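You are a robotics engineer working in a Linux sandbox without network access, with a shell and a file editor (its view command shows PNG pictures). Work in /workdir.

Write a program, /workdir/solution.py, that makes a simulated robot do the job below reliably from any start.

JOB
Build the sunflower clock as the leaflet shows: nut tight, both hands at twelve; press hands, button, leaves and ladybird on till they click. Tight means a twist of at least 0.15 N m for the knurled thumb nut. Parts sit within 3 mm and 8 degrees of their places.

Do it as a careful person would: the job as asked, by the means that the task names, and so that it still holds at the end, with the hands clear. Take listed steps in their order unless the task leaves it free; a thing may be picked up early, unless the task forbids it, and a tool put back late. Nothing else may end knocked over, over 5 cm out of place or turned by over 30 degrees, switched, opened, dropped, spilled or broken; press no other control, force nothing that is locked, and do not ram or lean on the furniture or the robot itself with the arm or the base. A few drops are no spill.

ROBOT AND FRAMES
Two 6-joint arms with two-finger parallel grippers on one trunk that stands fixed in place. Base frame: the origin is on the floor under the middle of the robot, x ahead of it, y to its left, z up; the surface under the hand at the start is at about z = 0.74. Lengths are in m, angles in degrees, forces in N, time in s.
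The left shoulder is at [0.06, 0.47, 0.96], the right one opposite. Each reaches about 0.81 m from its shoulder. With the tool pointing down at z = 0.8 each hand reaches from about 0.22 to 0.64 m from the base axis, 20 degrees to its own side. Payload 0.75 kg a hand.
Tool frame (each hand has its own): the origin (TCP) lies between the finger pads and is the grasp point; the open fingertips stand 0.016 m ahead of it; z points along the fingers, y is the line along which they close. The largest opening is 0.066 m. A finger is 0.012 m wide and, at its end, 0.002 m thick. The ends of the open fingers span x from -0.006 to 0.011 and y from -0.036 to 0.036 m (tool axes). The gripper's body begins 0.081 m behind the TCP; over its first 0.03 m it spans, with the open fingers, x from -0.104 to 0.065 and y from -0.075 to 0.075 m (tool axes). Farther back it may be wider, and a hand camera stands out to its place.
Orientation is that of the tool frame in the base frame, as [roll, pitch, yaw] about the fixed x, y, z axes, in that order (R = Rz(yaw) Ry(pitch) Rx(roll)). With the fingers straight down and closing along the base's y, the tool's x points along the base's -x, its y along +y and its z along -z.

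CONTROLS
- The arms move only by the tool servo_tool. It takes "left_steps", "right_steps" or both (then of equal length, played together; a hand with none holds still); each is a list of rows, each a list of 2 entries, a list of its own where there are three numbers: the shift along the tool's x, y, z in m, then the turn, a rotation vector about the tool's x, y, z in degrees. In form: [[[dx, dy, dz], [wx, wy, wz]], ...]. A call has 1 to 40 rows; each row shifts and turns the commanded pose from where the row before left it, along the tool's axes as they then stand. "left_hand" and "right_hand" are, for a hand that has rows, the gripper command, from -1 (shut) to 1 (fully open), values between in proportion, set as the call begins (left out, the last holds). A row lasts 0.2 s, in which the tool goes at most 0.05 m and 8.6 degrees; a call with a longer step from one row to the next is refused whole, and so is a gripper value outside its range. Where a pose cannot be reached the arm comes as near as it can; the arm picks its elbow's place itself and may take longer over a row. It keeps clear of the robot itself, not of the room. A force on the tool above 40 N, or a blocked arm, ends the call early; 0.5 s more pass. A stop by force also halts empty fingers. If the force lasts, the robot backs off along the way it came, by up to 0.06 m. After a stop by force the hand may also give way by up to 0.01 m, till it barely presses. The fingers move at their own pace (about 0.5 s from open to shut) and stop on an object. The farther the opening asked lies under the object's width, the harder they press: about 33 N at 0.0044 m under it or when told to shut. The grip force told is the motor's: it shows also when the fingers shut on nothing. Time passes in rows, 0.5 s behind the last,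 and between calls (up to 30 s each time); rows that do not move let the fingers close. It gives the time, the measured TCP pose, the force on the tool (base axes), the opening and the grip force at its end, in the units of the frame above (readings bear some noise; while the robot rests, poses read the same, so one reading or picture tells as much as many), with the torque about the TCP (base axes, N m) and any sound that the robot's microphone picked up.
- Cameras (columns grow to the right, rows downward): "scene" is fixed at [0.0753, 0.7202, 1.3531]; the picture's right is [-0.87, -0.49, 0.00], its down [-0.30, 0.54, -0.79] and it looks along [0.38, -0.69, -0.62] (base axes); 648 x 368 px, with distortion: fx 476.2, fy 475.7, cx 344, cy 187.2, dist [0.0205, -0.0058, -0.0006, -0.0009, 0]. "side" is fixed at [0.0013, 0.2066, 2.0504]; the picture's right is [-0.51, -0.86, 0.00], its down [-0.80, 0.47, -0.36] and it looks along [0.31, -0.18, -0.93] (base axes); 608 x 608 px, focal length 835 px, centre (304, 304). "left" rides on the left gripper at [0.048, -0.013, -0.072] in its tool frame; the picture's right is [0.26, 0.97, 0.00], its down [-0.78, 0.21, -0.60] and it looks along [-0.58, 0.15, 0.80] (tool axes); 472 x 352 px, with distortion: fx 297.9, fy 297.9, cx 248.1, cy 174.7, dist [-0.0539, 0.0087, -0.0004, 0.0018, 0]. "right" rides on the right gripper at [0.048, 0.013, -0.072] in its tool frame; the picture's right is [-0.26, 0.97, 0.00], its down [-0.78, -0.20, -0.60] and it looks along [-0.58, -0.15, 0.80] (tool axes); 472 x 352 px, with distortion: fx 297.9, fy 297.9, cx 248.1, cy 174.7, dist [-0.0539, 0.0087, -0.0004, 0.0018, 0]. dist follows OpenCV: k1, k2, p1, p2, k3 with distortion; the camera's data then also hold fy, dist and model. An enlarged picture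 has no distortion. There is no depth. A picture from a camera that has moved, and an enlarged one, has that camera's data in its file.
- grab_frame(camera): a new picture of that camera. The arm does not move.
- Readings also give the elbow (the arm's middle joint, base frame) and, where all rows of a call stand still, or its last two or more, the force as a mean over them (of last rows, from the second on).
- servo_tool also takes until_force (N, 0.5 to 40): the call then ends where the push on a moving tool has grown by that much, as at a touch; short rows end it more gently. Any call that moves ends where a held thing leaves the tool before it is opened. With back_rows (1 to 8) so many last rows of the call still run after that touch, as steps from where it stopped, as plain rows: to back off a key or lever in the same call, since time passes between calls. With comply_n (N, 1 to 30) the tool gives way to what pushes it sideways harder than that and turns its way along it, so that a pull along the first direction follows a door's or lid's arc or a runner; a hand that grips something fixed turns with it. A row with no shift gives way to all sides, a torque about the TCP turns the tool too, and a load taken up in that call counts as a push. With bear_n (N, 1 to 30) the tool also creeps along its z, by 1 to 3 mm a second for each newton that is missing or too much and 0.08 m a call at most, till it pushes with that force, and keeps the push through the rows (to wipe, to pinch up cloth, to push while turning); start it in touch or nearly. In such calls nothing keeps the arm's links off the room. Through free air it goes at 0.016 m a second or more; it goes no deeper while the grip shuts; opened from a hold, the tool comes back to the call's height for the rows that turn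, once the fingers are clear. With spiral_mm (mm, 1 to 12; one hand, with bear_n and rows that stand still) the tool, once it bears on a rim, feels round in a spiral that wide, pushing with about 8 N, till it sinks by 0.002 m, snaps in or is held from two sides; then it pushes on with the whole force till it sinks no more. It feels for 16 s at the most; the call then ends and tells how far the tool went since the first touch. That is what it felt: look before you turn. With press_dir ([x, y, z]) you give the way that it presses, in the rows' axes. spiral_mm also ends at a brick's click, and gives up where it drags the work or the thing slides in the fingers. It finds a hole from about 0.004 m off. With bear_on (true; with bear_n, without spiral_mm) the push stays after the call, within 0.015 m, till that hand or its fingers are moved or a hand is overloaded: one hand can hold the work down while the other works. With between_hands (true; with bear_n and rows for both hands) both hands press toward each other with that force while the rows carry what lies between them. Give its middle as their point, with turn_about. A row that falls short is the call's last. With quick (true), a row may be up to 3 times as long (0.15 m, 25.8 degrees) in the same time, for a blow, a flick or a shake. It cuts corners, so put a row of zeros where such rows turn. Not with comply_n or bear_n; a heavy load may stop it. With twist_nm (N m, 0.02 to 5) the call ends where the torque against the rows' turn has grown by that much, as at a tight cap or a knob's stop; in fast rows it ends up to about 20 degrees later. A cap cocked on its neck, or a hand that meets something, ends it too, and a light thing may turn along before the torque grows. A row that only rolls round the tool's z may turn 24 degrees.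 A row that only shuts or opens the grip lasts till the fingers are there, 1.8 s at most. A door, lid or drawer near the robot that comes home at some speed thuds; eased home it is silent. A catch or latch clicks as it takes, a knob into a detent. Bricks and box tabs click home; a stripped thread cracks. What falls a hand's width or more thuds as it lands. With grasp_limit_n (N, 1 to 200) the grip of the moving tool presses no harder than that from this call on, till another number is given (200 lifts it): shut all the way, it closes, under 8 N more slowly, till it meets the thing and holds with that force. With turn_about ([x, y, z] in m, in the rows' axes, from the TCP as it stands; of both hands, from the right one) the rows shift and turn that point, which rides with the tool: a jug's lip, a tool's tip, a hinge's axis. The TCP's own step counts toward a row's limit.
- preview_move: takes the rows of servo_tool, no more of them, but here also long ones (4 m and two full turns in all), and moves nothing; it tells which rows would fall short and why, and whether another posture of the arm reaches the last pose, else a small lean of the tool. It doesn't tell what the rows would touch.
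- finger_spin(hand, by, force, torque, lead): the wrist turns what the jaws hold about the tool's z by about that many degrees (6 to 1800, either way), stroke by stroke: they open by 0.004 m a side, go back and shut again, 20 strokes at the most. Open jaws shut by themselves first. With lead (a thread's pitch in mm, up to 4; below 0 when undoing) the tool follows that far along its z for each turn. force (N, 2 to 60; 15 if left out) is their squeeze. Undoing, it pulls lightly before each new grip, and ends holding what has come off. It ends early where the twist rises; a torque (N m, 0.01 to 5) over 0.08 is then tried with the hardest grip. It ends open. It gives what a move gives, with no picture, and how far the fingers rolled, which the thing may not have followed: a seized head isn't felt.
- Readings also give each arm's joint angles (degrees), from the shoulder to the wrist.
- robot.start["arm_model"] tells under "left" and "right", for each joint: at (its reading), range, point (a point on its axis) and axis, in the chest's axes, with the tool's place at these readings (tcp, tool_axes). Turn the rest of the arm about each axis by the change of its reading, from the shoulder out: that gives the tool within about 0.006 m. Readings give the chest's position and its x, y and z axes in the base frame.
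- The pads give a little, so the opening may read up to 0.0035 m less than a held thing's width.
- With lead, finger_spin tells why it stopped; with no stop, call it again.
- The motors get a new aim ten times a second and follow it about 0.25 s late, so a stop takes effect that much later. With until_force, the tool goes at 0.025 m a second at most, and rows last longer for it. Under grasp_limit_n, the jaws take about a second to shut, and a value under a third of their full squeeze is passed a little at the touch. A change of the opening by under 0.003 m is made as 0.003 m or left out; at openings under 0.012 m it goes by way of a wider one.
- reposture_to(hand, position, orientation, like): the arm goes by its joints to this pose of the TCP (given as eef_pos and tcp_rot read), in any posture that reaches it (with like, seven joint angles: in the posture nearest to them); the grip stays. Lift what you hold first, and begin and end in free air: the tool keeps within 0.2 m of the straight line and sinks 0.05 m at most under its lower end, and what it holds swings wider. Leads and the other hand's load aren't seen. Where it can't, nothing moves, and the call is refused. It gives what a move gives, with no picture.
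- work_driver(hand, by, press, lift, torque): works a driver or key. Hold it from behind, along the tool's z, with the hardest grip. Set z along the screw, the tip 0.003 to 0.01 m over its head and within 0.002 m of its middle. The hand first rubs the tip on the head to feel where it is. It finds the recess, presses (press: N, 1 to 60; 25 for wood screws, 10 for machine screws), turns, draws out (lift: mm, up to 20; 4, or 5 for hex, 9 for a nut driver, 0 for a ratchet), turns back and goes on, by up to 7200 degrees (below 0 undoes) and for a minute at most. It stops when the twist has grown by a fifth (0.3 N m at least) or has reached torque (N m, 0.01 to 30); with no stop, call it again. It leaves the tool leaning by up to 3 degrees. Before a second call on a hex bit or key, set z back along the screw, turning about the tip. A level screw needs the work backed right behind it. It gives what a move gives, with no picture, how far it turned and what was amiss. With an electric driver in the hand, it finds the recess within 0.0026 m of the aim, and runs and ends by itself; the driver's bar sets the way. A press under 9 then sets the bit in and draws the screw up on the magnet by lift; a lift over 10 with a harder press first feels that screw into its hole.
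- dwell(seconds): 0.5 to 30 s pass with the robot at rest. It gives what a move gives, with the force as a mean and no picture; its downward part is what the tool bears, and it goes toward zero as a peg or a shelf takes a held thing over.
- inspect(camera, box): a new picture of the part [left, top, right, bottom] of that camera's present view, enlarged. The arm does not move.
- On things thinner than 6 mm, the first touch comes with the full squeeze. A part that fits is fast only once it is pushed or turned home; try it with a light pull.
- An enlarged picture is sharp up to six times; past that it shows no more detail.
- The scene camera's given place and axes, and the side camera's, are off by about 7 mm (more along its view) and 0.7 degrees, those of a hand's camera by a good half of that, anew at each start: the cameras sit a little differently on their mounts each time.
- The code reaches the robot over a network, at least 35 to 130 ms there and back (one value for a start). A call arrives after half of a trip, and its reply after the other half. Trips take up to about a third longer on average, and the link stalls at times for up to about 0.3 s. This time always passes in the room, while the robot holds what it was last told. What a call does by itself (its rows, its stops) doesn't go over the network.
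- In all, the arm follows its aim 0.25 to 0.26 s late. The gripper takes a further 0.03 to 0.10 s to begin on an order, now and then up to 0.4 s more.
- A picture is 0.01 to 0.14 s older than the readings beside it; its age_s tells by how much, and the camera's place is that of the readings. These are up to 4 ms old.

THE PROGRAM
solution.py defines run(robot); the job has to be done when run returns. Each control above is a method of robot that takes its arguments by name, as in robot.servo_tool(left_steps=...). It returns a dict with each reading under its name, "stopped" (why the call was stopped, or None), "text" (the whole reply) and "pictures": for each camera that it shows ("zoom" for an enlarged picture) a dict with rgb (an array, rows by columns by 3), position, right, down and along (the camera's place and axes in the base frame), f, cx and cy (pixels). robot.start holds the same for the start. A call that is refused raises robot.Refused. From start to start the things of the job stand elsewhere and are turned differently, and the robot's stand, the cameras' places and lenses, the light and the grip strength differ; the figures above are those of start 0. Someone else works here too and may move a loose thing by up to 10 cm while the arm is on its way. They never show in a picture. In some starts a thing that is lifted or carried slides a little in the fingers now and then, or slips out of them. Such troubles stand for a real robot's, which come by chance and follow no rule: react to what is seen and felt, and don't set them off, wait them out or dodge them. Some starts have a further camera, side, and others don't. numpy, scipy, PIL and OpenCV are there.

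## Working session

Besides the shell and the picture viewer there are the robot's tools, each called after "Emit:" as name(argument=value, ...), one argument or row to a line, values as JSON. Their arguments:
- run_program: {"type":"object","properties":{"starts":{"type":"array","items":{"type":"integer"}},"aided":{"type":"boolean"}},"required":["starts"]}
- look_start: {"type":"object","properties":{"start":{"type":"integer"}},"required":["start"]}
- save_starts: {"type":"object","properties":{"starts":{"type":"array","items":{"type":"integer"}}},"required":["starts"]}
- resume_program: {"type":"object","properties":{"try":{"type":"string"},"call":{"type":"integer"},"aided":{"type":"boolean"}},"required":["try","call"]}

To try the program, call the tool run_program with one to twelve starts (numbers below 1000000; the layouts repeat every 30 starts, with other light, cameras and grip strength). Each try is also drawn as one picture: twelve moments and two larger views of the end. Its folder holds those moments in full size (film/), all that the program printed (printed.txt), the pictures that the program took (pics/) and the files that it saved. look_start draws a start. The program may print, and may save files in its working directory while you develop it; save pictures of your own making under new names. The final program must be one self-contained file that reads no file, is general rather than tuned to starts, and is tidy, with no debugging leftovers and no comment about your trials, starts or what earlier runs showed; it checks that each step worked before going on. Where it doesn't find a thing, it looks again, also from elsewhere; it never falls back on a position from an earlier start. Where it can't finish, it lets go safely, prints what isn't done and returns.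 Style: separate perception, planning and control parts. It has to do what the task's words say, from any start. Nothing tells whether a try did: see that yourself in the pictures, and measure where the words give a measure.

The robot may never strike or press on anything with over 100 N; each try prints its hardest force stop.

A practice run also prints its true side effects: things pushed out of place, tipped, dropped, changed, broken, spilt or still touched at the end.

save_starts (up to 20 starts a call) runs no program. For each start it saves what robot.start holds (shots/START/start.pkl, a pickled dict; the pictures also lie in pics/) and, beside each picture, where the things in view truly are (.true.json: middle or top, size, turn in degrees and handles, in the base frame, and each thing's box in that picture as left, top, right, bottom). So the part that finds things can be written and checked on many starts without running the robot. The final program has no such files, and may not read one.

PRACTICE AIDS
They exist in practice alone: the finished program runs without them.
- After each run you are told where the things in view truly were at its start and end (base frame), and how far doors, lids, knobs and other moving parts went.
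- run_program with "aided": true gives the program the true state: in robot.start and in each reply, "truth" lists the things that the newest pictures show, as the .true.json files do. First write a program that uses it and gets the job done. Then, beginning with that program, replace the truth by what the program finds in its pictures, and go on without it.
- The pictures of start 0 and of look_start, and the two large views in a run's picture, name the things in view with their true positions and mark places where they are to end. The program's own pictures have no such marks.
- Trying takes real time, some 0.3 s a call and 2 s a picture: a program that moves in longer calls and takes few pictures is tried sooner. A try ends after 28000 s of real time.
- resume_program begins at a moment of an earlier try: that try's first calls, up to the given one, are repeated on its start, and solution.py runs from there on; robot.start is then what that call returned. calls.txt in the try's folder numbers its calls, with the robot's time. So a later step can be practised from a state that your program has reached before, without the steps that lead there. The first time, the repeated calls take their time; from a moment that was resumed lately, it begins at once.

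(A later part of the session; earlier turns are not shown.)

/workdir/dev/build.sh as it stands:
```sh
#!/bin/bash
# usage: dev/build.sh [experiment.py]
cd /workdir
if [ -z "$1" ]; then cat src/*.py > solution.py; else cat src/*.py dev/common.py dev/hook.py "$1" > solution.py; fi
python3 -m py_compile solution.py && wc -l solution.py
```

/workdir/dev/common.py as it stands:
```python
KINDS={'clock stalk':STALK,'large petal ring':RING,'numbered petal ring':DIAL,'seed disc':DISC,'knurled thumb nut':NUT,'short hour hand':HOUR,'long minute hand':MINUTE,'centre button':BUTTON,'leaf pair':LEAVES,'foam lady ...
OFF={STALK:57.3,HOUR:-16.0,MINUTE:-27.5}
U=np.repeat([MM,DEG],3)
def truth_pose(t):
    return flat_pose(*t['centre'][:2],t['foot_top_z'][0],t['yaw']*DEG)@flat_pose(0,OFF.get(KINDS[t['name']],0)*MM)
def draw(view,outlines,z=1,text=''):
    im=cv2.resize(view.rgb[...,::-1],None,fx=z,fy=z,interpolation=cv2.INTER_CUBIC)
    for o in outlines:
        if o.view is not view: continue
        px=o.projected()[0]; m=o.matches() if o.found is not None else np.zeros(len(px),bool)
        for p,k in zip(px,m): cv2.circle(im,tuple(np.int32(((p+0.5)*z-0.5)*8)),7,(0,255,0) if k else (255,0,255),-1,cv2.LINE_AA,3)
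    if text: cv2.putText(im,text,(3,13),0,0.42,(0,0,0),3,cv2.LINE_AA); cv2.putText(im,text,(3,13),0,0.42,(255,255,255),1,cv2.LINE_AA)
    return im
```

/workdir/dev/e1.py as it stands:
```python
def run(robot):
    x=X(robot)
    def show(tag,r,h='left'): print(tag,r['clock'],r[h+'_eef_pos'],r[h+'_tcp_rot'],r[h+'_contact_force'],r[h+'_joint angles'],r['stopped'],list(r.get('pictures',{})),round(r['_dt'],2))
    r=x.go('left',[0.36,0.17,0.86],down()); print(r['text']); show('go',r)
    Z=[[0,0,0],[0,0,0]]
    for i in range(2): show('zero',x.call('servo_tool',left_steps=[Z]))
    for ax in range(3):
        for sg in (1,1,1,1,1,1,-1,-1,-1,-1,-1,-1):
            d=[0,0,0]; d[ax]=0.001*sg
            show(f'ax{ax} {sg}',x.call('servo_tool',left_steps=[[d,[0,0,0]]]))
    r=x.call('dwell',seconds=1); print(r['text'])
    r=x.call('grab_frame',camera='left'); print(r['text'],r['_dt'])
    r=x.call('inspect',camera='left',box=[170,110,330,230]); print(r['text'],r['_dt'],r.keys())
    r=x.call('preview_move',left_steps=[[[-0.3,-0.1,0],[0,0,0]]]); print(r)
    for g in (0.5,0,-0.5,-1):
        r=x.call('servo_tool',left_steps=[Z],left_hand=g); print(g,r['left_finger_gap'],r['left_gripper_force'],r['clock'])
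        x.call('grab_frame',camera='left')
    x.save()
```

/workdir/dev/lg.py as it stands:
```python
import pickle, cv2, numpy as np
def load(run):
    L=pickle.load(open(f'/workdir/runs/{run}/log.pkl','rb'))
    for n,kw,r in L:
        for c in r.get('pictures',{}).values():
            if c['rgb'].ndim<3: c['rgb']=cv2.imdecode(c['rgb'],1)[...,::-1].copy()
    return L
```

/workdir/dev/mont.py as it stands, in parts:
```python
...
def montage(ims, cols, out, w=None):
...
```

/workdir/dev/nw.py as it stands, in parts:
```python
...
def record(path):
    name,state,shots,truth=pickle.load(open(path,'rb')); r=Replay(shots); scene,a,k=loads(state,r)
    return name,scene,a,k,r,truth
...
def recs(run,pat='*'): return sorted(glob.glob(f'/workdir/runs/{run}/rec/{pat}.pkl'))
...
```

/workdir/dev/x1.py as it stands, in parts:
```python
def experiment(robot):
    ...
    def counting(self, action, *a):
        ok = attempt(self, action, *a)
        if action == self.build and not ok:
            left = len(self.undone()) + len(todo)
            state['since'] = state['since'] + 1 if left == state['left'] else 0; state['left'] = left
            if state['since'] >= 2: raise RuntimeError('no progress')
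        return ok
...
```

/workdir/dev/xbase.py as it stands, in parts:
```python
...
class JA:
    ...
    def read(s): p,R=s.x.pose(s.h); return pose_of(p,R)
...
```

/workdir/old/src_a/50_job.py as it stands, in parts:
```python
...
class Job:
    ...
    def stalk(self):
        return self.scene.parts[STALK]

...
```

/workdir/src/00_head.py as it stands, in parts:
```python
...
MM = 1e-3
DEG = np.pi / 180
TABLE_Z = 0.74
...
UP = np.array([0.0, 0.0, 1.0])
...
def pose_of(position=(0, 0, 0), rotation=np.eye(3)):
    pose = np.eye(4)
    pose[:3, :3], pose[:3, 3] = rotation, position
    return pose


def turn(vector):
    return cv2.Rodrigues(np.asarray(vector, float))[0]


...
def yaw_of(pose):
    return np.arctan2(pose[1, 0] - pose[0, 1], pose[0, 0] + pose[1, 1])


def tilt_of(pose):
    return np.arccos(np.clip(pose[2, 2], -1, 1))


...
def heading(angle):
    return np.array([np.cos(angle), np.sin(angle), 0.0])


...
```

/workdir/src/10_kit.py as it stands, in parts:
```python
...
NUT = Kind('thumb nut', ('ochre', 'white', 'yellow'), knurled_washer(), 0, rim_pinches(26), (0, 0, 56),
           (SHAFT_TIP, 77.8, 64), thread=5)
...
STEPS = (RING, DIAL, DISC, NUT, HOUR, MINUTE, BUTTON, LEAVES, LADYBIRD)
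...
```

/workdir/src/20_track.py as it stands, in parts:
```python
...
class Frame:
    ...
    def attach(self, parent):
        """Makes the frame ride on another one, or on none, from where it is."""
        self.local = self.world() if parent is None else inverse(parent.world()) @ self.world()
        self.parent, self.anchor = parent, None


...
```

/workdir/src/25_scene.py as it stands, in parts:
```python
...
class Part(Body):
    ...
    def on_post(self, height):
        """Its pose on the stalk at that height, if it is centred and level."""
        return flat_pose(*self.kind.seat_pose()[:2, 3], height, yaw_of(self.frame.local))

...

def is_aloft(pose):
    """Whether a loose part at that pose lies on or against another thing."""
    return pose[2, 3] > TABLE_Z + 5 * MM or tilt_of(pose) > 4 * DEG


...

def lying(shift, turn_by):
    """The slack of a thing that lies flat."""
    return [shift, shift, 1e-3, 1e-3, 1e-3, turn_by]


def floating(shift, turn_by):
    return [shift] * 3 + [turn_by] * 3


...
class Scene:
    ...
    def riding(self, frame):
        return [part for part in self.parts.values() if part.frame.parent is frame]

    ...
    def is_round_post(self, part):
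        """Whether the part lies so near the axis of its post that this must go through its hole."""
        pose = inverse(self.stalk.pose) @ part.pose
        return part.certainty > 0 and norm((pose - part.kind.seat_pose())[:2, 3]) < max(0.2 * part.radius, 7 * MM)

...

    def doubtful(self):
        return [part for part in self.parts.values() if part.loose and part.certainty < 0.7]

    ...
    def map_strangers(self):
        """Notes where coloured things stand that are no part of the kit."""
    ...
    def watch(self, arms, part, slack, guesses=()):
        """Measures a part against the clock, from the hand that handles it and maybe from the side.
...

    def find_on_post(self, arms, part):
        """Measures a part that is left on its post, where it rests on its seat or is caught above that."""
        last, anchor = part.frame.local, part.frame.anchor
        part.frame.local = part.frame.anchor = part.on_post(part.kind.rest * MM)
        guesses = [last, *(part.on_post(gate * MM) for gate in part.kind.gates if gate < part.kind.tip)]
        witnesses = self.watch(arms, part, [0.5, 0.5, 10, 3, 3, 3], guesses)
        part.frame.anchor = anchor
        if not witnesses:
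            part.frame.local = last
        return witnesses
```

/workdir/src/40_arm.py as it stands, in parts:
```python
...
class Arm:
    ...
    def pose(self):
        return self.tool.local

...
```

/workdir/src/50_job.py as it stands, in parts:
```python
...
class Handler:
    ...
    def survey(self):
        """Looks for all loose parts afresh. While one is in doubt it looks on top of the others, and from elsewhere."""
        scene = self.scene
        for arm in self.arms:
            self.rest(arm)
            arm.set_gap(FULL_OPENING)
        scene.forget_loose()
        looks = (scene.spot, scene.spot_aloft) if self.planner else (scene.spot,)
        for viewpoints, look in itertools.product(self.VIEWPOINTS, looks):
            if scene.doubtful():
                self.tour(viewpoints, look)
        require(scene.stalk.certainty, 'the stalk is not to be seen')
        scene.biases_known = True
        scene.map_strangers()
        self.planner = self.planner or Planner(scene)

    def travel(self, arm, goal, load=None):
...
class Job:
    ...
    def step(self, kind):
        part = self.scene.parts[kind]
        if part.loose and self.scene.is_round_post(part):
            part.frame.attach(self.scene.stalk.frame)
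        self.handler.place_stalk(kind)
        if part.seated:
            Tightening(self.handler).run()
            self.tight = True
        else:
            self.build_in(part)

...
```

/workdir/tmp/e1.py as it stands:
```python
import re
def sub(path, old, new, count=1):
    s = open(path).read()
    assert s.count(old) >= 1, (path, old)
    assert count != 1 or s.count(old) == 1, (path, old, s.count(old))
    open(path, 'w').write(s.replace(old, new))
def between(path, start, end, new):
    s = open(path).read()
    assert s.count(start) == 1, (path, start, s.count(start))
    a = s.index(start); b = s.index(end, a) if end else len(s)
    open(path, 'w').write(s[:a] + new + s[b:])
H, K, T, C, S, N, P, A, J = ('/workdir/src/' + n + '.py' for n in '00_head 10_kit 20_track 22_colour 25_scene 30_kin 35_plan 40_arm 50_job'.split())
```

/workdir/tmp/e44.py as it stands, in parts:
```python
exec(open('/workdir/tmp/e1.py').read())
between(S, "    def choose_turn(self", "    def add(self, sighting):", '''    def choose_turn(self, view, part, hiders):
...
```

```bash
cd /workdir; cat src/40_arm.py
```

```text
# =============================================================================
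# Control: one arm with its hand and camera
# =============================================================================

def camera_pose(picture):
    return pose_of(picture['position'], nearest_rotation(np.c_[picture['right'], picture['down'], picture['along']]))


class Arm:
    """Moves one hand to true poses.

    Each joint's reading has a bias. With that known, the readings give the anchor of the frame `tool`; fits to the
    pictures correct the rest. The joints also stay behind their command, which is learned from the moves themselves.
    """
    PLAY = np.radians([0.11, 0.9, 0.33, 0.25, 0.25, 0.25])
    SAG = np.radians([0, 1.25, 0.25, 0, 0, 0])
    SPARE = np.radians([[1], [-1]])
    ROW_SHIFT, ROW_TURN, ROWS = 0.04, 7.5 * DEG, 40
    STILL = [[0, 0, 0], [0, 0, 0]]

    def __init__(self, robot, side):
        start = robot.start
        self.robot, self.side = robot, side
        chest = pose_of(start['chest position'], nearest_rotation(np.array(start['chest axes']).T))
        self.kinematics = Kinematics(start['arm_model'][side], chest)
        lens = start['pictures'][side]
        self.focal, self.centre = lens['f'], np.array([lens['cx'], lens['cy']])
        self.picture_size = np.array(lens['rgb'].shape[1::-1])
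        self.joints = self.kinematics.zero
        self.tool = Frame(np.eye(4))
        self.reset(np.zeros(6))
        self.camera = Frame(inverse(self.read_pose(start)) @ camera_pose(lens), self.tool)
        self.fingers = {s: Body([finger_shape(s), finger_root(s)], Frame(np.eye(4), self.tool)) for s in (-1, 1)}
        self.bodies = [Body([PALM], self.tool), *self.fingers.values()]
        self.clicks = 0
        self.note(start)
        self.lead, self.slack = -self.SAG, self.PLAY
        self.command = self.joints + self.lead

    # -- readings ---------------------------------------------------------------------------------------------------

    def read_pose(self, reply):
        angles = reply[f'{self.side}_tcp_rot']
        return pose_of(reply[f'{self.side}_eef_pos'], Rotation.from_euler('xyz', angles, degrees=True).as_matrix())

    def note(self, reply):
        self.reply = reply
        self.clicks += any('snap' in line or 'click' in line for line in reply['text'].splitlines() if 'heard' in line)
        self.gap = reply[f'{self.side}_finger_gap']
        for side, finger in self.fingers.items():
            finger.frame.local = flat_pose(0, side * self.gap / 2)
        coarse = np.radians(reply[f'{self.side}_joint angles'])[self.kinematics.real]
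        self.joints = self.kinematics.solve(self.read_pose(reply), coarse)
        self.tool.local, self.tool.anchor = self.true_pose(self.joints), self.kinematics.pose(self.joints + self.bias)

    def reset(self, bias):
        """Sets the bias and drops the correction, which holds only near the posture in which it was measured."""
        self.bias = bias
        self.tool.local = self.tool.anchor = self.kinematics.pose(self.joints + bias)

    def correction(self):
        return self.tool.local @ inverse(self.tool.anchor)

    def true_pose(self, joints):
        return self.correction() @ self.kinematics.pose(joints + self.bias)

    def joints_for(self, pose, near=None):
        """The joint readings at which the tool truly has that pose, or comes nearest to it."""
        pose = inverse(self.correction()) @ pose
        near = self.kinematics.rough_posture(pose) if near is None else near + self.bias
        return self.kinematics.solve(pose, near, self.kinematics.limits + self.bias + self.SPARE) - self.bias

    def as_read(self, pose):
        """About how the tool's pose reads when it truly is that one."""
        joints = self.kinematics.rough_posture(pose)
        return self.kinematics.pose(joints - self.bias) @ inverse(self.kinematics.pose(joints)) @ pose

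    @property
    def pose(self):
        return self.tool.local

    def picture(self, points=None):
        """A picture, taken at rest, that is enlarged to the given points."""
        self.note(self.robot.dwell(seconds=0.5))
        full = self.picture_size
        corner, size = np.zeros(2), full
        if points is not None:
            local = apply(inverse(self.camera.world()), points)
            pixels = self.centre + self.focal * local[:, :2] / np.maximum(local[:, 2:], 0.01)
            low, high = np.clip([pixels.min(0), pixels.max(0)], 0, full)
            size = full * np.clip(((high - low) / full).max(), 1 / 6, 1)
            corner = np.clip((low + high - size) / 2, 0, full - size)
        box = [int(round(value)) for value in (*corner, *(corner + size))]
        return View(self.robot.inspect(camera=self.side, box=box)['pictures']['zoom'], self.camera)

    # -- moves ------------------------------------------------------------------------------------------------------

    def rows(self, commands, pace=1.0):
        """The rows that take the command through these joint angles, rounded as the robot does, so that no error adds up."""
        rows, pose = [], self.kinematics.pose(self.command)
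        for command in commands:
            step = step_between(pose, self.kinematics.pose(command))
            count = max(norm(step[:3]) / self.ROW_SHIFT, norm(step[3:]) / self.ROW_TURN,
                        np.abs(command - self.command).max() / self.ROW_TURN) / pace
            for joints in np.linspace(self.command, command, int(count) + 2)[1:]:
                step = step_between(pose, self.kinematics.pose(joints))
                rows.append([step[:3].round(4).tolist(), np.degrees(step[3:]).round(2).tolist()])
                pose = nudge(pose, np.r_[rows[-1][0], np.radians(rows[-1][1])])
            self.command = command
        return rows

    def rebase(self, command):
        """Sets the command anew: rows go on from it, and the robot moves it when it presses or cannot reach."""
        pose, posture = self.kinematics.pose(command), np.array(self.reply[f'{self.side}_joint angles'], float)
        posture[self.kinematics.real] = np.degrees(command)
        angles = Rotation.from_matrix(pose[:3, :3]).as_euler('xyz', degrees=True)
        with contextlib.suppress(self.robot.Refused):
            self.note(self.robot.reposture_to(hand=self.side, position=pose[:3, 3].tolist(),
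                                              orientation=angles.tolist(), like=posture.tolist()))
        self.command = command

    def play(self, rows, **options):
        """Plays the rows; returns whether they all ran as given."""
        for first in range(0, len(rows), self.ROWS):
            self.note(self.robot.servo_tool(**{f'{self.side}_steps': rows[first:first + self.ROWS]}, **options))
            if self.reply['stopped']:
                self.command = self.joints
                return False
            if 'out of reach' in self.reply['text']:
                self.rebase(self.joints + self.lead)
                return False
        return True

    def follow(self, path, pace=1.0, free=True, **options):
        """Goes through these joint angles.

        A joint that is to move is commanded ahead by its slack; one that is not rests in the middle of it. In free
        air, what the joints fall short by is made up for next time.
        """
        commands, before, ways = [], self.joints, np.zeros(6)
        for joints in path:
            moving = np.abs(joints - before) > 0.04 * DEG
            ways, before = np.where(moving, np.sign(joints - before), ways), np.where(moving, joints, before)
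            commands.append(joints + self.lead + ways * self.slack)
        ran = self.play(self.rows(commands, pace), **options)
        if ran and free:
            short = np.clip(path[-1] - self.joints, -DEG, DEG)
            self.lead = np.clip(self.lead + self.SAG + 0.4 * short, -0.7 * DEG, 0.7 * DEG) - self.SAG
            self.slack = np.clip(self.slack + 0.12 * short * ways, 0.6 * self.PLAY, 1.5 * self.PLAY)
        return ran

    def line(self, pose, start=None):
        """The joint angles along the straight way to the pose."""
        path = [self.joints if start is None else start]
        origin = self.true_pose(path[0])
        step = step_between(origin, pose)
        for share in np.linspace(0, 1, int(norm(step[:3]) / 0.03) + 2)[1:]:
            path.append(self.joints_for(nudge(origin, step * share), path[-1]))
        return path[1:]

    def glide(self, pose, pace=1.0, free=True):
        return self.follow(self.line(pose), pace, free)

    # -- fine moves of a point that is given in the tool's frame --------------------------------------------------------

    def levers(self, point):
        """How the point moves with each joint."""
        pose, jacobian = self.kinematics.forward(self.joints + self.bias)
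        return jacobian[:3] + np.cross(jacobian[3:].T, pose[:3, :3] @ point).T

    def dip_way(self, point):
        """How the point moves for each metre that the shoulder alone lowers it."""
        lever = self.levers(point)[:, 1]
        return -lever / lever[2]

    def dip(self, point, depth, free=True):
        """Lowers the point by the shoulder alone, which leaves out the scatter of the other joints."""
        self.follow([self.joints - np.eye(6)[1] * depth / self.levers(point)[2, 1]], 0.06, free)

    def wrist_step(self, point, shift):
        """The step of the two wrist joints, which are the finest, that shifts the point sideways."""
        return np.r_[0, 0, 0, np.linalg.solve(self.levers(point)[:2, 3:5], shift[:2]), 0]

    def settle(self, goal, point, sideways, upward):
        """Brings the point to where the goal has it, within these tolerances, in as many moves as that takes."""
        for count in range(12):
            miss = apply(goal, point) - apply(self.pose, point)
            askew = norm(turn_vector(inverse(goal) @ self.pose)) > (1.5 + 0.2 * count) * DEG
            if askew or norm(miss[:2]) > 4 * MM or abs(miss[2]) > 12 * MM:
                self.glide(goal, 0.25)
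            elif abs(miss[2]) > upward:
                self.dip(point, -miss[2])
            elif norm(miss[:2]) > sideways:
                self.follow([self.joints + self.wrist_step(point, miss)])
            else:
                return
            if self.reply['stopped']:
                return

    def feel(self, point, shift, reach, sink):
        """Rubs the point to and fro in a star about a shifted middle, under the push of a dip, till it has sunk."""
        middle, floor = self.command + self.wrist_step(point, shift), apply(self.pose, point)[2] - sink
        for angle in np.array([0, 90, 45, 135]) * DEG:
            step = self.wrist_step(point, reach * heading(angle))
            step += np.sign(step) * self.slack
            self.play(self.rows([middle + share * step for share in (0, 1, 0, -1, 0)], 0.06))
            if self.reply['stopped'] or apply(self.pose, point)[2] < floor:
                return

    # -- turning, pressing and gripping -------------------------------------------------------------------------------

    def roll_to(self, angle, **options):
        """Rolls the hand to that reading of the last joint, while the wrist keeps the fingertips' middle in place."""
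        count = int(abs(angle - self.joints[5]) / (0.97 * self.ROW_TURN)) + 1
        middle, path = apply(self.pose, FINGERTIPS), np.linspace(self.joints, np.r_[self.joints[:5], angle], count + 1)
        path = [joints + self.wrist_step(FINGERTIPS, middle - apply(self.true_pose(joints), FINGERTIPS)) for joints in path]
        self.follow(path[1:], free=False, **options)

    def press(self, force):
        """Presses straight down with that force, and lets up again."""
        lower = self.joints_for(shifted(self.pose, -MM * UP), self.joints)
        way = unit(step_between(self.kinematics.pose(self.joints), self.kinematics.pose(lower))[:3])
        before = self.command
        self.play([self.STILL] * 15, bear_n=force, press_dir=way.tolist())
        self.rebase(before)

    def set_gap(self, gap):
        self.play([self.STILL] * 2, **{f'{self.side}_hand': float(np.clip(2 * gap / FULL_OPENING - 1, -1, 1))})

    def grip(self, force=200):
        self.play([self.STILL] * 2, **{f'{self.side}_hand': -1.0}, grasp_limit_n=force)
```

```bash
cd /workdir; cp -r src old/src_f; cat > tmp/e9.py <<'EOF'
exec(open('/workdir/tmp/e1.py').read())
between(S, '    def find_on_post(self, arms, part):', None, '') if False else None
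s = open(S).read()
k = s.index('    def find_on_post(self, arms, part):')
s = s[:k] + '''    def find_on_post(self, arms, part):
        """Measures a part that is left on its post: it rests on its seat, is caught above that, or hangs askew."""
        last, anchor = part.frame.local, part.frame.anchor
        caught = [part.on_post(gate * MM) for gate in part.kind.gates if gate < part.kind.tip]
        part.frame.local = part.frame.anchor = part.on_post(part.kind.rest * MM)
        witnesses = self.watch(arms, part, [0.5, 0.5, 10, 3, 3, 3], [last, *caught])
        if not witnesses or (part.radius > 0.05 and is_askew(part.frame.local)):
            part.frame.local, part.frame.anchor = part.frame.local if witnesses else last, None
            witnesses = self.watch(arms, part, floating(5, 6), [pose for level in caught[-1:] for pose in leanings(level)])
        part.frame.anchor = anchor
        return witnesses
'''
open(S, 'w').write(s)
sub(S, '''def is_aloft(pose):
    """Whether a loose part at that pose lies on or against another thing."""
    return pose[2, 3] > TABLE_Z + 5 * MM or tilt_of(pose) > 4 * DEG
''', '''def is_askew(pose):
    return tilt_of(pose) > 4 * DEG


def is_aloft(pose):
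    """Whether a loose part at that pose lies on or against another thing."""
    return pose[2, 3] > TABLE_Z + 5 * MM or is_askew(pose)
''')
sub(S, '''def lying(shift, turn_by):''', '''def leanings(pose):
    """Poses of a part that has slid sideways from the given one and tipped over the edge that it lies on."""
    return [pose @ pose_of(6 * MM * heading(angle) - lean / 6 * MM * UP, turn(lean * DEG * heading(angle + np.pi / 2)))
            for angle, lean in itertools.product(np.arange(6) * np.pi / 3, (8, 19))]


def lying(shift, turn_by):''')
sub(S, '''    def doubtful(self):''', '''    def review_clock(self):
        """Counts parts that lie round their posts as brought there. If the clock does not look as it should, and no
        nut holds it together, its parts may have been knocked off their seats.
        """
        for kind in STEPS:
            if self.parts[kind].loose and self.is_round_post(self.parts[kind]):
                self.parts[kind].frame.attach(self.stalk.frame)
        if self.stalk in self.doubtful() and self.parts[NUT].loose:
            for rider in self.riding(self.stalk.frame):
                rider.frame.anchor = None

    def doubtful(self):''')
sub(J, '''        scene.map_strangers()
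''', '''        scene.map_strangers()
        scene.review_clock()
''')
sub(J, '''        if part.loose and self.scene.is_round_post(part):
            part.frame.attach(self.scene.stalk.frame)
''', '')
EOF
python3 tmp/e9.py; dev/build.sh dev/x1.py; ls runs/034_start35/rec | awk -F_ '$1>=596 && $1<=625'; ls runs/034_start32/rec | awk -F_ '$1>=542 && $1<=557'; ls runs/034_start39/rec | awk -F_ '$1>=1944 && $1<=1990'; cat tmp/r1.py
```

```text
2603 solution.py
0600_sight_stalk.pkl
0605_sight_stalk.pkl
0607_watch_large.pkl
0616_sight_large.pkl
0620_sight_large.pkl
0546_sight_stalk.pkl
0551_sight_stalk.pkl
0553_watch_large.pkl
1948_sight_thumb.pkl
1951_sight_thumb.pkl
1965_sight_thumb.pkl
1968_sight_thumb.pkl
1971_sight_thumb.pkl
1974_sight_held_thumb.pkl
1978_sight_held_thumb.pkl
1980_sight_stalk.pkl
1982_sight_stalk.pkl
exec(open('/workdir/dev/nw.py').read())
import time
run=None; out=[]
for a in sys.argv[1:]:
    if '_' in a: run=a; continue
    lo,hi=(map(int,a.split('-')) if '-' in a else (int(a),int(a)))
    for f in recs(run):
        n=int(os.path.basename(f)[:4])
        if lo<=n<=hi:
            Dev.calls=n; t=time.time(); r,scene,args=replay(f); print('      t',round(time.time()-t,2))
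ims=[im[:,k:k+472] for im in OVS for k in range(0,im.shape[1],472)]
montage(ims,4 if len(ims)>3 else len(ims),'/workdir/tmp/a.png',400)
```

```bash
cd /workdir; cat > tmp/e9.py <<'EOF'
exec(open('/workdir/tmp/e1.py').read())
sub(S, '''            witnesses = self.watch(arms, part, floating(5, 6), [pose for level in caught[-1:] for pose in leanings(level)])
''', '''            witnesses = self.watch(arms, part, floating(5, 6), leanings(caught[-1]) if caught else ()) or witnesses
''')
EOF
python3 tmp/e9.py; cat > tmp/p1.py <<'EOF'
exec(open('/workdir/dev/nw.py').read())
import time
for run, n in (('034_start35', '0607'), ('034_start32', '0553'), ('034_start4', '100'), ('034_start3', '065')):
    f = recs(run, n + '*watch*')[0]
    name, scene, a, k, r, truth = record(f); r.shots = r.shots * 3
    arms, part = a[:2]; part.frame.local = a[3][0]; part.frame.anchor = None
    if len(sys.argv) > 1: part.frame.local = part.on_post(part.kind.rest * MM)
    t = time.time(); w = scene.find_on_post(arms, part)
    print(run, len(w), part.frame.local[:3, 3] / MM, yaw_of(part.frame.local) / DEG, tilt_of(part.frame.local) / DEG, round(time.time() - t, 1))
ims=[im[:,k:k+472] for im in OVS for k in range(0,im.shape[1],472)]
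montage(ims[:16],4,'/workdir/tmp/a.png',400)
EOF
python3 tmp/p1.py; python3 tmp/p1.py x
```

```text
[0]   ~ watch_large+stalk 0.94 0.60 0.64 0.56 tries 4
[0]   ~ watch_large+stalk 0.94 0.65 0.75 0.50 tries 14
034_start35 2 [ 4.49 -0.28 38.66] -3.36605236989938 21.757763707427735 4.3
[0]   ? FAILED watch_large+stalk 0.93 0.19 0.79 0.40 tries 5
[0]   ? FAILED watch_large+stalk 0.95 0.37 tries 5
[0]   ? FAILED watch_large+stalk 0.78 0.35 tries 5
[0]   ~ watch_large+stalk 0.96 0.65 0.80 0.41 tries 15
034_start32 2 [-3.69 -6.13 41.11] -1.8250521608151706 17.31425550650894 6.1
[0]   ~ watch_numbered+stalk 0.93 0.79 0.63 0.66 tries 3
[0]   ~ watch_numbered+stalk 0.93 0.79 0.81 0.67 tries 13
034_start4 2 [ 6.93  0.03 41.32] 1.1392020308026298 7.382957924976419 7.3
[0]   ~ watch_numbered+stalk 0.95 0.66 0.59 0.49 tries 5
[0]   ~ watch_numbered+stalk 0.96 0.82 0.78 0.61 tries 14
034_start3 2 [ 7.88 -2.58 41.48] 0.40195798530747595 7.755501153423193 9.7
[0]   ? FAILED watch_large+stalk 0.14 0.49 0.05 0.40 tries 5
[0]   ? FAILED watch_large+stalk 0.21 0.52 tries 5
[0]   ? FAILED watch_large+stalk 0.05 0.40 tries 5
[0]   ? FAILED watch_large+stalk 0.28 0.54 0.17 0.54 tries 15
[0]   ? FAILED watch_large+stalk 0.28 0.53 tries 15
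[0]   ? FAILED watch_large+stalk 0.18 0.64 tries 15
034_start35 0 [ 0.  0. 22.] -3.0700729613472304 0.0 12.6
[0]   ? FAILED watch_large+stalk 0.17 0.47 0.04 0.43 tries 5
[0]   ? FAILED watch_large+stalk 0.16 0.50 tries 5
[0]   ? FAILED watch_large+stalk 0.04 0.46 tries 5
[0]   ~ watch_large+stalk 0.96 0.64 0.71 0.41 tries 15
034_start32 2 [-3.67 -6.13 41.05] -1.8312368213170658 17.27921761910208 7.5
[0]   ? FAILED watch_numbered+stalk 0.11 0.77 0.28 0.67 tries 5
[0]   ? FAILED watch_numbered+stalk 0.13 0.73 tries 5
[0]   ? FAILED watch_numbered+stalk 0.73 0.22 tries 5
[0]   ~ watch_numbered+stalk 0.93 0.79 0.81 0.67 tries 13
034_start4 2 [ 6.92  0.09 41.3 ] 1.1419278452942287 7.381432056657954 9.7
[0]   ? FAILED watch_numbered+stalk 0.07 0.64 0.06 0.53 tries 5
[0]   ? FAILED watch_numbered+stalk 0.11 0.66 tries 5
[0]   ? FAILED watch_numbered+stalk 0.22 0.38 tries 5
[0]   ? FAILED watch_numbered+stalk 0.95 0.81 0.18 0.49 tries 15
[0]   ~ watch_numbered+stalk 0.95 0.82 tries 13
034_start3 1 [ 7.74 -2.23 41.45] 0.4363490047530764 7.723208659448174 14.5
```

```bash
cd /workdir; cat > tmp/e9.py <<'EOF'
exec(open('/workdir/tmp/e1.py').read())
sub(S, '''floating(5, 6), leanings(caught[-1]) if caught else ()) or witnesses''', '''floating(5, 6)) or witnesses''')
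between(S, 'def leanings(pose):', 'def lying(shift', '')
EOF
python3 tmp/e9.py; grep -n -A8 'def slants' src/25_scene.py; python3 tmp/p1.py; sed -i "s/state\['since'\] >= 2/state['since'] >= 3/" dev/x1.py; dev/build.sh dev/x1.py
```

```text
116:def slants(part, pose, eye):
117-    """Poses in which the part looks about as it does in the given one: nearer or farther, level or leaning."""
118-    leans = [np.eye(3), *(turn(14 * DEG * heading(angle)) for angle in np.arange(6) * np.pi / 3)]
119-    return [pose_of(along_sight(eye, apply(pose, part.middle), height), lean @ pose[:3, :3]) @ pose_of(-part.middle)
120-            for height, lean in itertools.product(np.arange(0.015, 0.1, 0.02), leans)]
121-
122-
123-def lying(shift, turn_by):
124-    """The slack of a thing that lies flat."""
[0]   ~ watch_large+stalk 0.94 0.60 0.64 0.56 tries 4
[0]   ~ watch_large+stalk 0.94 0.65 0.75 0.50 tries 2
034_start35 2 [ 4.49 -0.28 38.66] -3.36605236989938 21.757763707427735 1.7
[0]   ? FAILED watch_large+stalk 0.93 0.19 0.79 0.40 tries 5
[0]   ? FAILED watch_large+stalk 0.95 0.37 tries 5
[0]   ? FAILED watch_large+stalk 0.78 0.35 tries 5
[0]   ~ watch_large+stalk 0.96 0.65 0.80 0.41 tries 3
034_start32 2 [-3.69 -6.13 41.11] -1.8250521608151706 17.31425550650894 3.5
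[0]   ~ watch_numbered+stalk 0.93 0.79 0.63 0.66 tries 3
[0]   ~ watch_numbered+stalk 0.93 0.79 0.68 0.66 tries 1
034_start4 2 [ 6.97 -0.25 41.39] 1.1046320098044846 7.314414738481786 1.3
[0]   ~ watch_numbered+stalk 0.95 0.66 0.59 0.49 tries 5
[0]   ~ watch_numbered+stalk 0.96 0.82 0.78 0.61 tries 2
034_start3 2 [ 7.88 -2.58 41.48] 0.40195798530747595 7.755501153423193 2.9
2597 solution.py
```

Emit:
run_program(
  starts=[39,1,35,4,3,32],
  aided=true,
)

```text
start 39: the program ran to its end; ended at 3619 s after 3133 calls; force stops 0; side effects: none; picture: runs/035_start39/film.png
truly, at the start (base frame, m): clock stalk middle [0.359, 0.074, 0.787], turned -101.0 degrees; large petal ring middle [0.456, 0.265, 0.745], turned 57.0 degrees; numbered petal ring middle [0.409, -0.279, 0.745], turned -165.0 degrees; seed disc middle [0.436, -0.121, 0.746], turned -81.0 degrees; knurled thumb nut middle [0.427, -0.055, 0.745], turned -77.0 degrees; short hour hand middle [0.257, -0.043, 0.745], turned 167.0 degrees; long minute hand middle [0.254, -0.147, 0.745], turned -171.0 degrees; centre button middle [0.313, -0.042, 0.747], turned -95.0 degrees; leaf pair middle [0.262, 0.272, 0.746], turned 88.0 degrees; foam ladybird middle [0.527, 0.021, 0.749], turned -23.0 degrees
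truly, at the end (base frame, m): clock stalk middle [0.29, 0.052, 0.787], turned -168.0 degrees; large petal ring middle [0.301, -0.004, 0.767], turned -169.0 degrees; numbered petal ring middle [0.301, -0.004, 0.778], turned -169.0 degrees; seed disc middle [0.301, -0.005, 0.79], turned 70.0 degrees; knurled thumb nut middle [0.301, -0.005, 0.801], turned 179.0 degrees; short hour hand middle [0.304, -0.02, 0.81], turned 9.0 degrees; long minute hand middle [0.307, -0.032, 0.824], turned -169.0 degrees; centre button middle [0.301, -0.005, 0.836], turned -13.0 degrees; leaf pair middle [0.279, 0.105, 0.768], turned -170.0 degrees; foam ladybird middle [0.273, 0.137, 0.772], turned 173.0 degrees; flower urn middle [0.287, 0.585, 0.776], turned -90.0 degrees; onion dome middle [0.332, 0.505, 0.77], turned -90.0 degrees; lotus petal middle [0.458, -0.599, 0.788], turned -90.0 degrees; spire middle [0.282, 0.435, 0.758], turned -90.0 degrees; lotus petal middle [0.458, -0.675, 0.788], turned -90.0 degrees; pavilion roof middle [0.482, 0.495, 0.763], turned -86.0 degrees
Setback: dropped.
Setback: the thumb nut is not to be seen.
Setback: dropped.
Setback: dropped.
Setback: dropped.
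Setback: dropped.
The clock is built.
calls 3133 real 2851 cpu 394

start 1: the program ran to its end; ended at 2987 s after 3176 calls; force stops 0; side effects: none; picture: runs/035_start1/film.png
truly, at the start (base frame, m): clock stalk middle [0.364, 0.036, 0.787], turned -89.0 degrees; large petal ring middle [0.531, 0.193, 0.745], turned 11.0 degrees; numbered petal ring middle [0.523, -0.136, 0.745], turned -86.0 degrees; seed disc middle [0.317, 0.285, 0.746], turned 89.0 degrees; knurled thumb nut middle [0.305, -0.044, 0.745], turned -68.0 degrees; short hour hand middle [0.413, -0.206, 0.745], turned -12.0 degrees; long minute hand middle [0.264, -0.144, 0.745], turned 138.0 degrees; centre button middle [0.246, 0.167, 0.747], turned 95.0 degrees; leaf pair middle [0.339, 0.171, 0.746], turned -87.0 degrees; foam ladybird middle [0.468, 0.317, 0.749], turned -104.0 degrees; spire middle [0.282, 0.435, 0.758], turned -90.0 degrees
truly, at the end (base frame, m): clock stalk middle [0.311, 0.05, 0.787], turned -165.0 degrees; large petal ring middle [0.326, -0.005, 0.767], turned -165.0 degrees; numbered petal ring middle [0.326, -0.005, 0.778], turned -165.0 degrees; seed disc middle [0.326, -0.006, 0.79], turned -108.0 degrees; knurled thumb nut middle [0.317, -0.103, 0.754], turned 5.0 degrees; short hour hand middle [0.413, -0.206, 0.745], turned -12.0 degrees; long minute hand middle [0.264, -0.144, 0.745], turned 138.0 degrees; centre button middle [0.246, 0.167, 0.747], turned 95.0 degrees; leaf pair middle [0.339, 0.171, 0.746], turned -87.0 degrees; foam ladybird middle [0.468, 0.317, 0.749], turned -104.0 degrees; flower urn middle [0.287, 0.585, 0.776], turned -90.0 degrees; onion dome middle [0.332, 0.505, 0.77], turned -90.0 degrees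; spire middle [0.282, 0.435, 0.758], turned -90.0 degrees; lotus petal middle [0.458, -0.599, 0.788], turned -90.0 degrees; lotus petal middle [0.458, -0.675, 0.788], turned -90.0 degrees; pavilion roof middle [0.482, 0.495, 0.763], turned -86.0 degrees
Setback: the stalk is not where it was.
Setback: dropped.
Setback: dropped.
Setback: the thumb nut is not to be seen.
Setback: the thumb nut is not to be seen.
Setback: the thumb nut is not to be seen.
    if state['since'] >= 3: raise RuntimeError('no progress')
                            ^^^^^^^^^^^^^^^^^^^^^^^^^^^^^^^^^
RuntimeError: no progress

calls 3176 real 2328 cpu 535

start 35: the program ran to its end; ended at 2529 s after 2327 calls; force stops 0; side effects: none; picture: runs/035_start35/film.png
truly, at the start (base frame, m): clock stalk middle [0.349, 0.015, 0.787], turned -89.0 degrees; large petal ring middle [0.476, 0.231, 0.745], turned -103.0 degrees; numbered petal ring middle [0.511, -0.219, 0.745], turned 65.0 degrees; seed disc middle [0.518, -0.037, 0.746], turned -109.0 degrees; knurled thumb nut middle [0.251, -0.077, 0.745], turned 17.0 degrees; short hour hand middle [0.273, -0.151, 0.745], turned -28.0 degrees; long minute hand middle [0.334, -0.251, 0.745], turned -166.0 degrees; centre button middle [0.341, -0.107, 0.747], turned 56.0 degrees; leaf pair middle [0.278, 0.272, 0.746], turned 56.0 degrees; foam ladybird middle [0.325, 0.128, 0.749], turned 11.0 degrees; spire middle [0.282, 0.385, 0.758], turned -90.0 degrees; onion dome middle [0.332, 0.455, 0.77], turned -90.0 degrees; pavilion roof middle [0.482, 0.445, 0.763], turned -86.0 degrees; leaflet middle [0.752, 0.054, 0.873], turned -96.0 degrees
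truly, at the end (base frame, m): clock stalk middle [0.317, 0.052, 0.787], turned -168.0 degrees; large petal ring middle [0.33, -0.004, 0.767], turned -168.0 degrees; numbered petal ring middle [0.329, -0.004, 0.778], turned -167.0 degrees; seed disc middle [0.329, -0.004, 0.79], turned -25.0 degrees; knurled thumb nut middle [0.329, -0.004, 0.801], turned 25.0 degrees; short hour hand middle [0.319, -0.049, 0.792], turned 66.0 degrees; long minute hand middle [0.334, -0.251, 0.745], turned -166.0 degrees; centre button middle [0.341, -0.107, 0.747], turned 56.0 degrees; leaf pair middle [0.278, 0.272, 0.746], turned 56.0 degrees; foam ladybird middle [0.358, 0.192, 0.749], turned 21.0 degrees; flower urn middle [0.287, 0.535, 0.776], turned -90.0 degrees; onion dome middle [0.332, 0.455, 0.77], turned -90.0 degrees; spire middle [0.282, 0.385, 0.758], turned -90.0 degrees; lotus petal middle [0.458, -0.649, 0.788], turned -90.0 degrees; pavilion roof middle [0.482, 0.445, 0.763], turned -86.0 degrees; pavilion floor middle [0.427, 0.67, 0.754], turned -90.0 degrees
Setback: dropped.
Setback: dropped.
Setback: dropped.
Setback: the hour hand is not to be seen.
Setback: the hour hand is not to be seen.
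Setback: the hour hand is not to be seen.
    if state['since'] >= 3: raise RuntimeError('no progress')
                            ^^^^^^^^^^^^^^^^^^^^^^^^^^^^^^^^^
RuntimeError: no progress

calls 2327 real 2009 cpu 257

start 4: the program ran to its end; ended at 3501 s after 3549 calls; force stops 0; side effects: none; picture: runs/035_start4/film.png
truly, at the start (base frame, m): clock stalk middle [0.476, -0.086, 0.787], turned -115.0 degrees; large petal ring middle [0.524, 0.114, 0.745], turned 83.0 degrees; numbered petal ring middle [0.524, -0.319, 0.745], turned -108.0 degrees; seed disc middle [0.291, -0.005, 0.746], turned -40.0 degrees; knurled thumb nut middle [0.266, -0.188, 0.745], turned -170.0 degrees; short hour hand middle [0.341, -0.23, 0.745], turned 46.0 degrees; long minute hand middle [0.34, -0.326, 0.745], turned -93.0 degrees; centre button middle [0.256, 0.089, 0.747], turned 25.0 degrees; leaf pair middle [0.262, 0.241, 0.746], turned -81.0 degrees; foam ladybird middle [0.389, 0.192, 0.749], turned -133.0 degrees; spire middle [0.282, 0.335, 0.758], turned -90.0 degrees; leaflet middle [0.738, -0.078, 0.873], turned -91.0 degrees; onion dome middle [0.332, 0.405, 0.77], turned -90.0 degrees; lotus petal middle [0.458, -0.699, 0.788], turned -90.0 degrees; pavilion roof middle [0.482, 0.395, 0.763], turned -86.0 degrees
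truly, at the end (base frame, m): clock stalk middle [0.305, 0.056, 0.787], turned -169.0 degrees; large petal ring middle [0.316, -0.001, 0.767], turned -169.0 degrees; numbered petal ring middle [0.316, -0.001, 0.778], turned -169.0 degrees; seed disc middle [0.316, 0.0, 0.79], turned -121.0 degrees; knurled thumb nut middle [0.308, -0.042, 0.798], turned -12.0 degrees; short hour hand middle [0.341, -0.23, 0.745], turned 46.0 degrees; long minute hand middle [0.34, -0.326, 0.745], turned -93.0 degrees; centre button middle [0.256, 0.089, 0.747], turned 25.0 degrees; leaf pair middle [0.262, 0.241, 0.746], turned -81.0 degrees; foam ladybird middle [0.389, 0.192, 0.749], turned -133.0 degrees; onion dome middle [0.332, 0.405, 0.77], turned -90.0 degrees; spire middle [0.282, 0.335, 0.758], turned -90.0 degrees; pavilion floor middle [0.427, 0.62, 0.754], turned -90.0 degrees; pavilion roof middle [0.482, 0.395, 0.763], turned -86.0 degrees; leaflet middle [0.738, -0.078, 0.873], turned -91.0 degrees
Setback: dropped.
Setback: dropped.
Setback: the numbered petal ring is not where it was.
Setback: dropped.
Setback: the thumb nut is not to be seen.
Setback: the thumb nut is not where it was.
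Setback: the thumb nut is not where it was.
    if state['since'] >= 3: raise RuntimeError('no progress')
                            ^^^^^^^^^^^^^^^^^^^^^^^^^^^^^^^^^
RuntimeError: no progress

calls 3549 real 2563 cpu 549

start 3: the program ran to its end; ended at 3157 s after 2666 calls; force stops 0; side effects: sc front is still touched; picture: runs/035_start3/film.png
truly, at the start (base frame, m): clock stalk middle [0.373, 0.063, 0.787], turned -95.0 degrees; large petal ring middle [0.411, 0.26, 0.745], turned 81.0 degrees; numbered petal ring middle [0.491, -0.115, 0.745], turned 167.0 degrees; seed disc middle [0.554, 0.093, 0.746], turned 77.0 degrees; knurled thumb nut middle [0.347, -0.049, 0.745], turned -138.0 degrees; short hour hand middle [0.303, -0.127, 0.745], turned -10.0 degrees; long minute hand middle [0.291, -0.206, 0.745], turned 133.0 degrees; centre button middle [0.285, -0.028, 0.747], turned 41.0 degrees; leaf pair middle [0.238, 0.227, 0.746], turned -108.0 degrees; foam ladybird middle [0.302, 0.392, 0.749], turned 83.0 degrees; spire middle [0.282, 0.435, 0.758], turned -90.0 degrees
truly, at the end (base frame, m): clock stalk middle [0.297, 0.075, 0.788], turned -161.0 degrees; large petal ring middle [0.317, 0.02, 0.774], turned -161.0 degrees; numbered petal ring middle [0.318, 0.017, 0.79], turned 22.0 degrees; seed disc middle [0.316, 0.02, 0.802], turned 170.0 degrees; knurled thumb nut middle [0.349, -0.103, 0.745], turned 105.0 degrees; short hour hand middle [0.303, -0.127, 0.745], turned -10.0 degrees; long minute hand middle [0.244, -0.254, 0.745], turned 160.0 degrees; centre button middle [0.357, -0.172, 0.747], turned 23.0 degrees; leaf pair middle [0.238, 0.227, 0.746], turned -108.0 degrees; foam ladybird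 middle [0.302, 0.392, 0.749], turned 83.0 degrees; spire middle [0.282, 0.435, 0.758], turned -90.0 degrees; onion dome middle [0.332, 0.505, 0.77], turned -90.0 degrees; pavilion roof middle [0.482, 0.495, 0.763], turned -86.0 degrees; leaflet middle [0.754, 0.036, 0.873], turned -93.0 degrees
Setback: dropped.
Setback: dropped.
Setback: dropped.
Setback: the numbered petal ring is not on its post.
Setback: the numbered petal ring is lost from sight.
Setback: the numbered petal ring is lost from sight.
Setback: the numbered petal ring does not go on.
    if state['since'] >= 3: raise RuntimeError('no progress')
                            ^^^^^^^^^^^^^^^^^^^^^^^^^^^^^^^^^
RuntimeError: no progress

calls 2666 real 2791 cpu 578

start 32: the program ran to its end; ended at 2897 s after 2599 calls; force stops 0; side effects: none; picture: runs/035_start32/film.png
truly, at the start (base frame, m): clock stalk middle [0.455, 0.1, 0.787], turned -90.0 degrees; large petal ring middle [0.588, 0.319, 0.745], turned 87.0 degrees; numbered petal ring middle [0.614, -0.143, 0.745], turned 91.0 degrees; seed disc middle [0.492, -0.006, 0.746], turned 44.0 degrees; knurled thumb nut middle [0.606, 0.038, 0.745], turned -170.0 degrees; short hour hand middle [0.48, -0.112, 0.745], turned 25.0 degrees; long minute hand middle [0.354, -0.143, 0.745], turned 99.0 degrees; centre button middle [0.384, 0.214, 0.747], turned -25.0 degrees; leaf pair middle [0.41, 0.319, 0.746], turned -94.0 degrees; foam ladybird middle [0.332, 0.227, 0.749], turned -158.0 degrees; spire middle [0.382, 0.485, 0.758], turned -90.0 degrees; onion dome middle [0.432, 0.555, 0.77], turned -90.0 degrees; pavilion roof middle [0.582, 0.545, 0.763], turned -86.0 degrees; flower urn middle [0.387, 0.635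, 0.776], turned -90.0 degrees
truly, at the end (base frame, m): clock stalk middle [0.339, 0.053, 0.787], turned -167.0 degrees; large petal ring middle [0.352, -0.003, 0.767], turned -167.0 degrees; numbered petal ring middle [0.353, -0.002, 0.778], turned -166.0 degrees; seed disc middle [0.352, -0.002, 0.79], turned -162.0 degrees; knurled thumb nut middle [0.353, -0.002, 0.801], turned 12.0 degrees; short hour hand middle [0.48, -0.112, 0.745], turned 25.0 degrees; long minute hand middle [0.354, -0.143, 0.745], turned 99.0 degrees; centre button middle [0.384, 0.214, 0.747], turned -25.0 degrees; leaf pair middle [0.41, 0.319, 0.746], turned -94.0 degrees; foam ladybird middle [0.332, 0.227, 0.749], turned -158.0 degrees; spire middle [0.382, 0.485, 0.758], turned -90.0 degrees; onion dome middle [0.432, 0.555, 0.77], turned -90.0 degrees
Setback: dropped.
Setback: dropped.
Setback: the seed disc is not to be seen.
Setback: dropped.
Setback: the thumb nut is not home.
Setback: the thumb nut is not home.
Setback: the thumb nut is not home.
    if state['since'] >= 3: raise RuntimeError('no progress')
                            ^^^^^^^^^^^^^^^^^^^^^^^^^^^^^^^^^
RuntimeError: no progress

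calls 2599 real 1996 cpu 299
```

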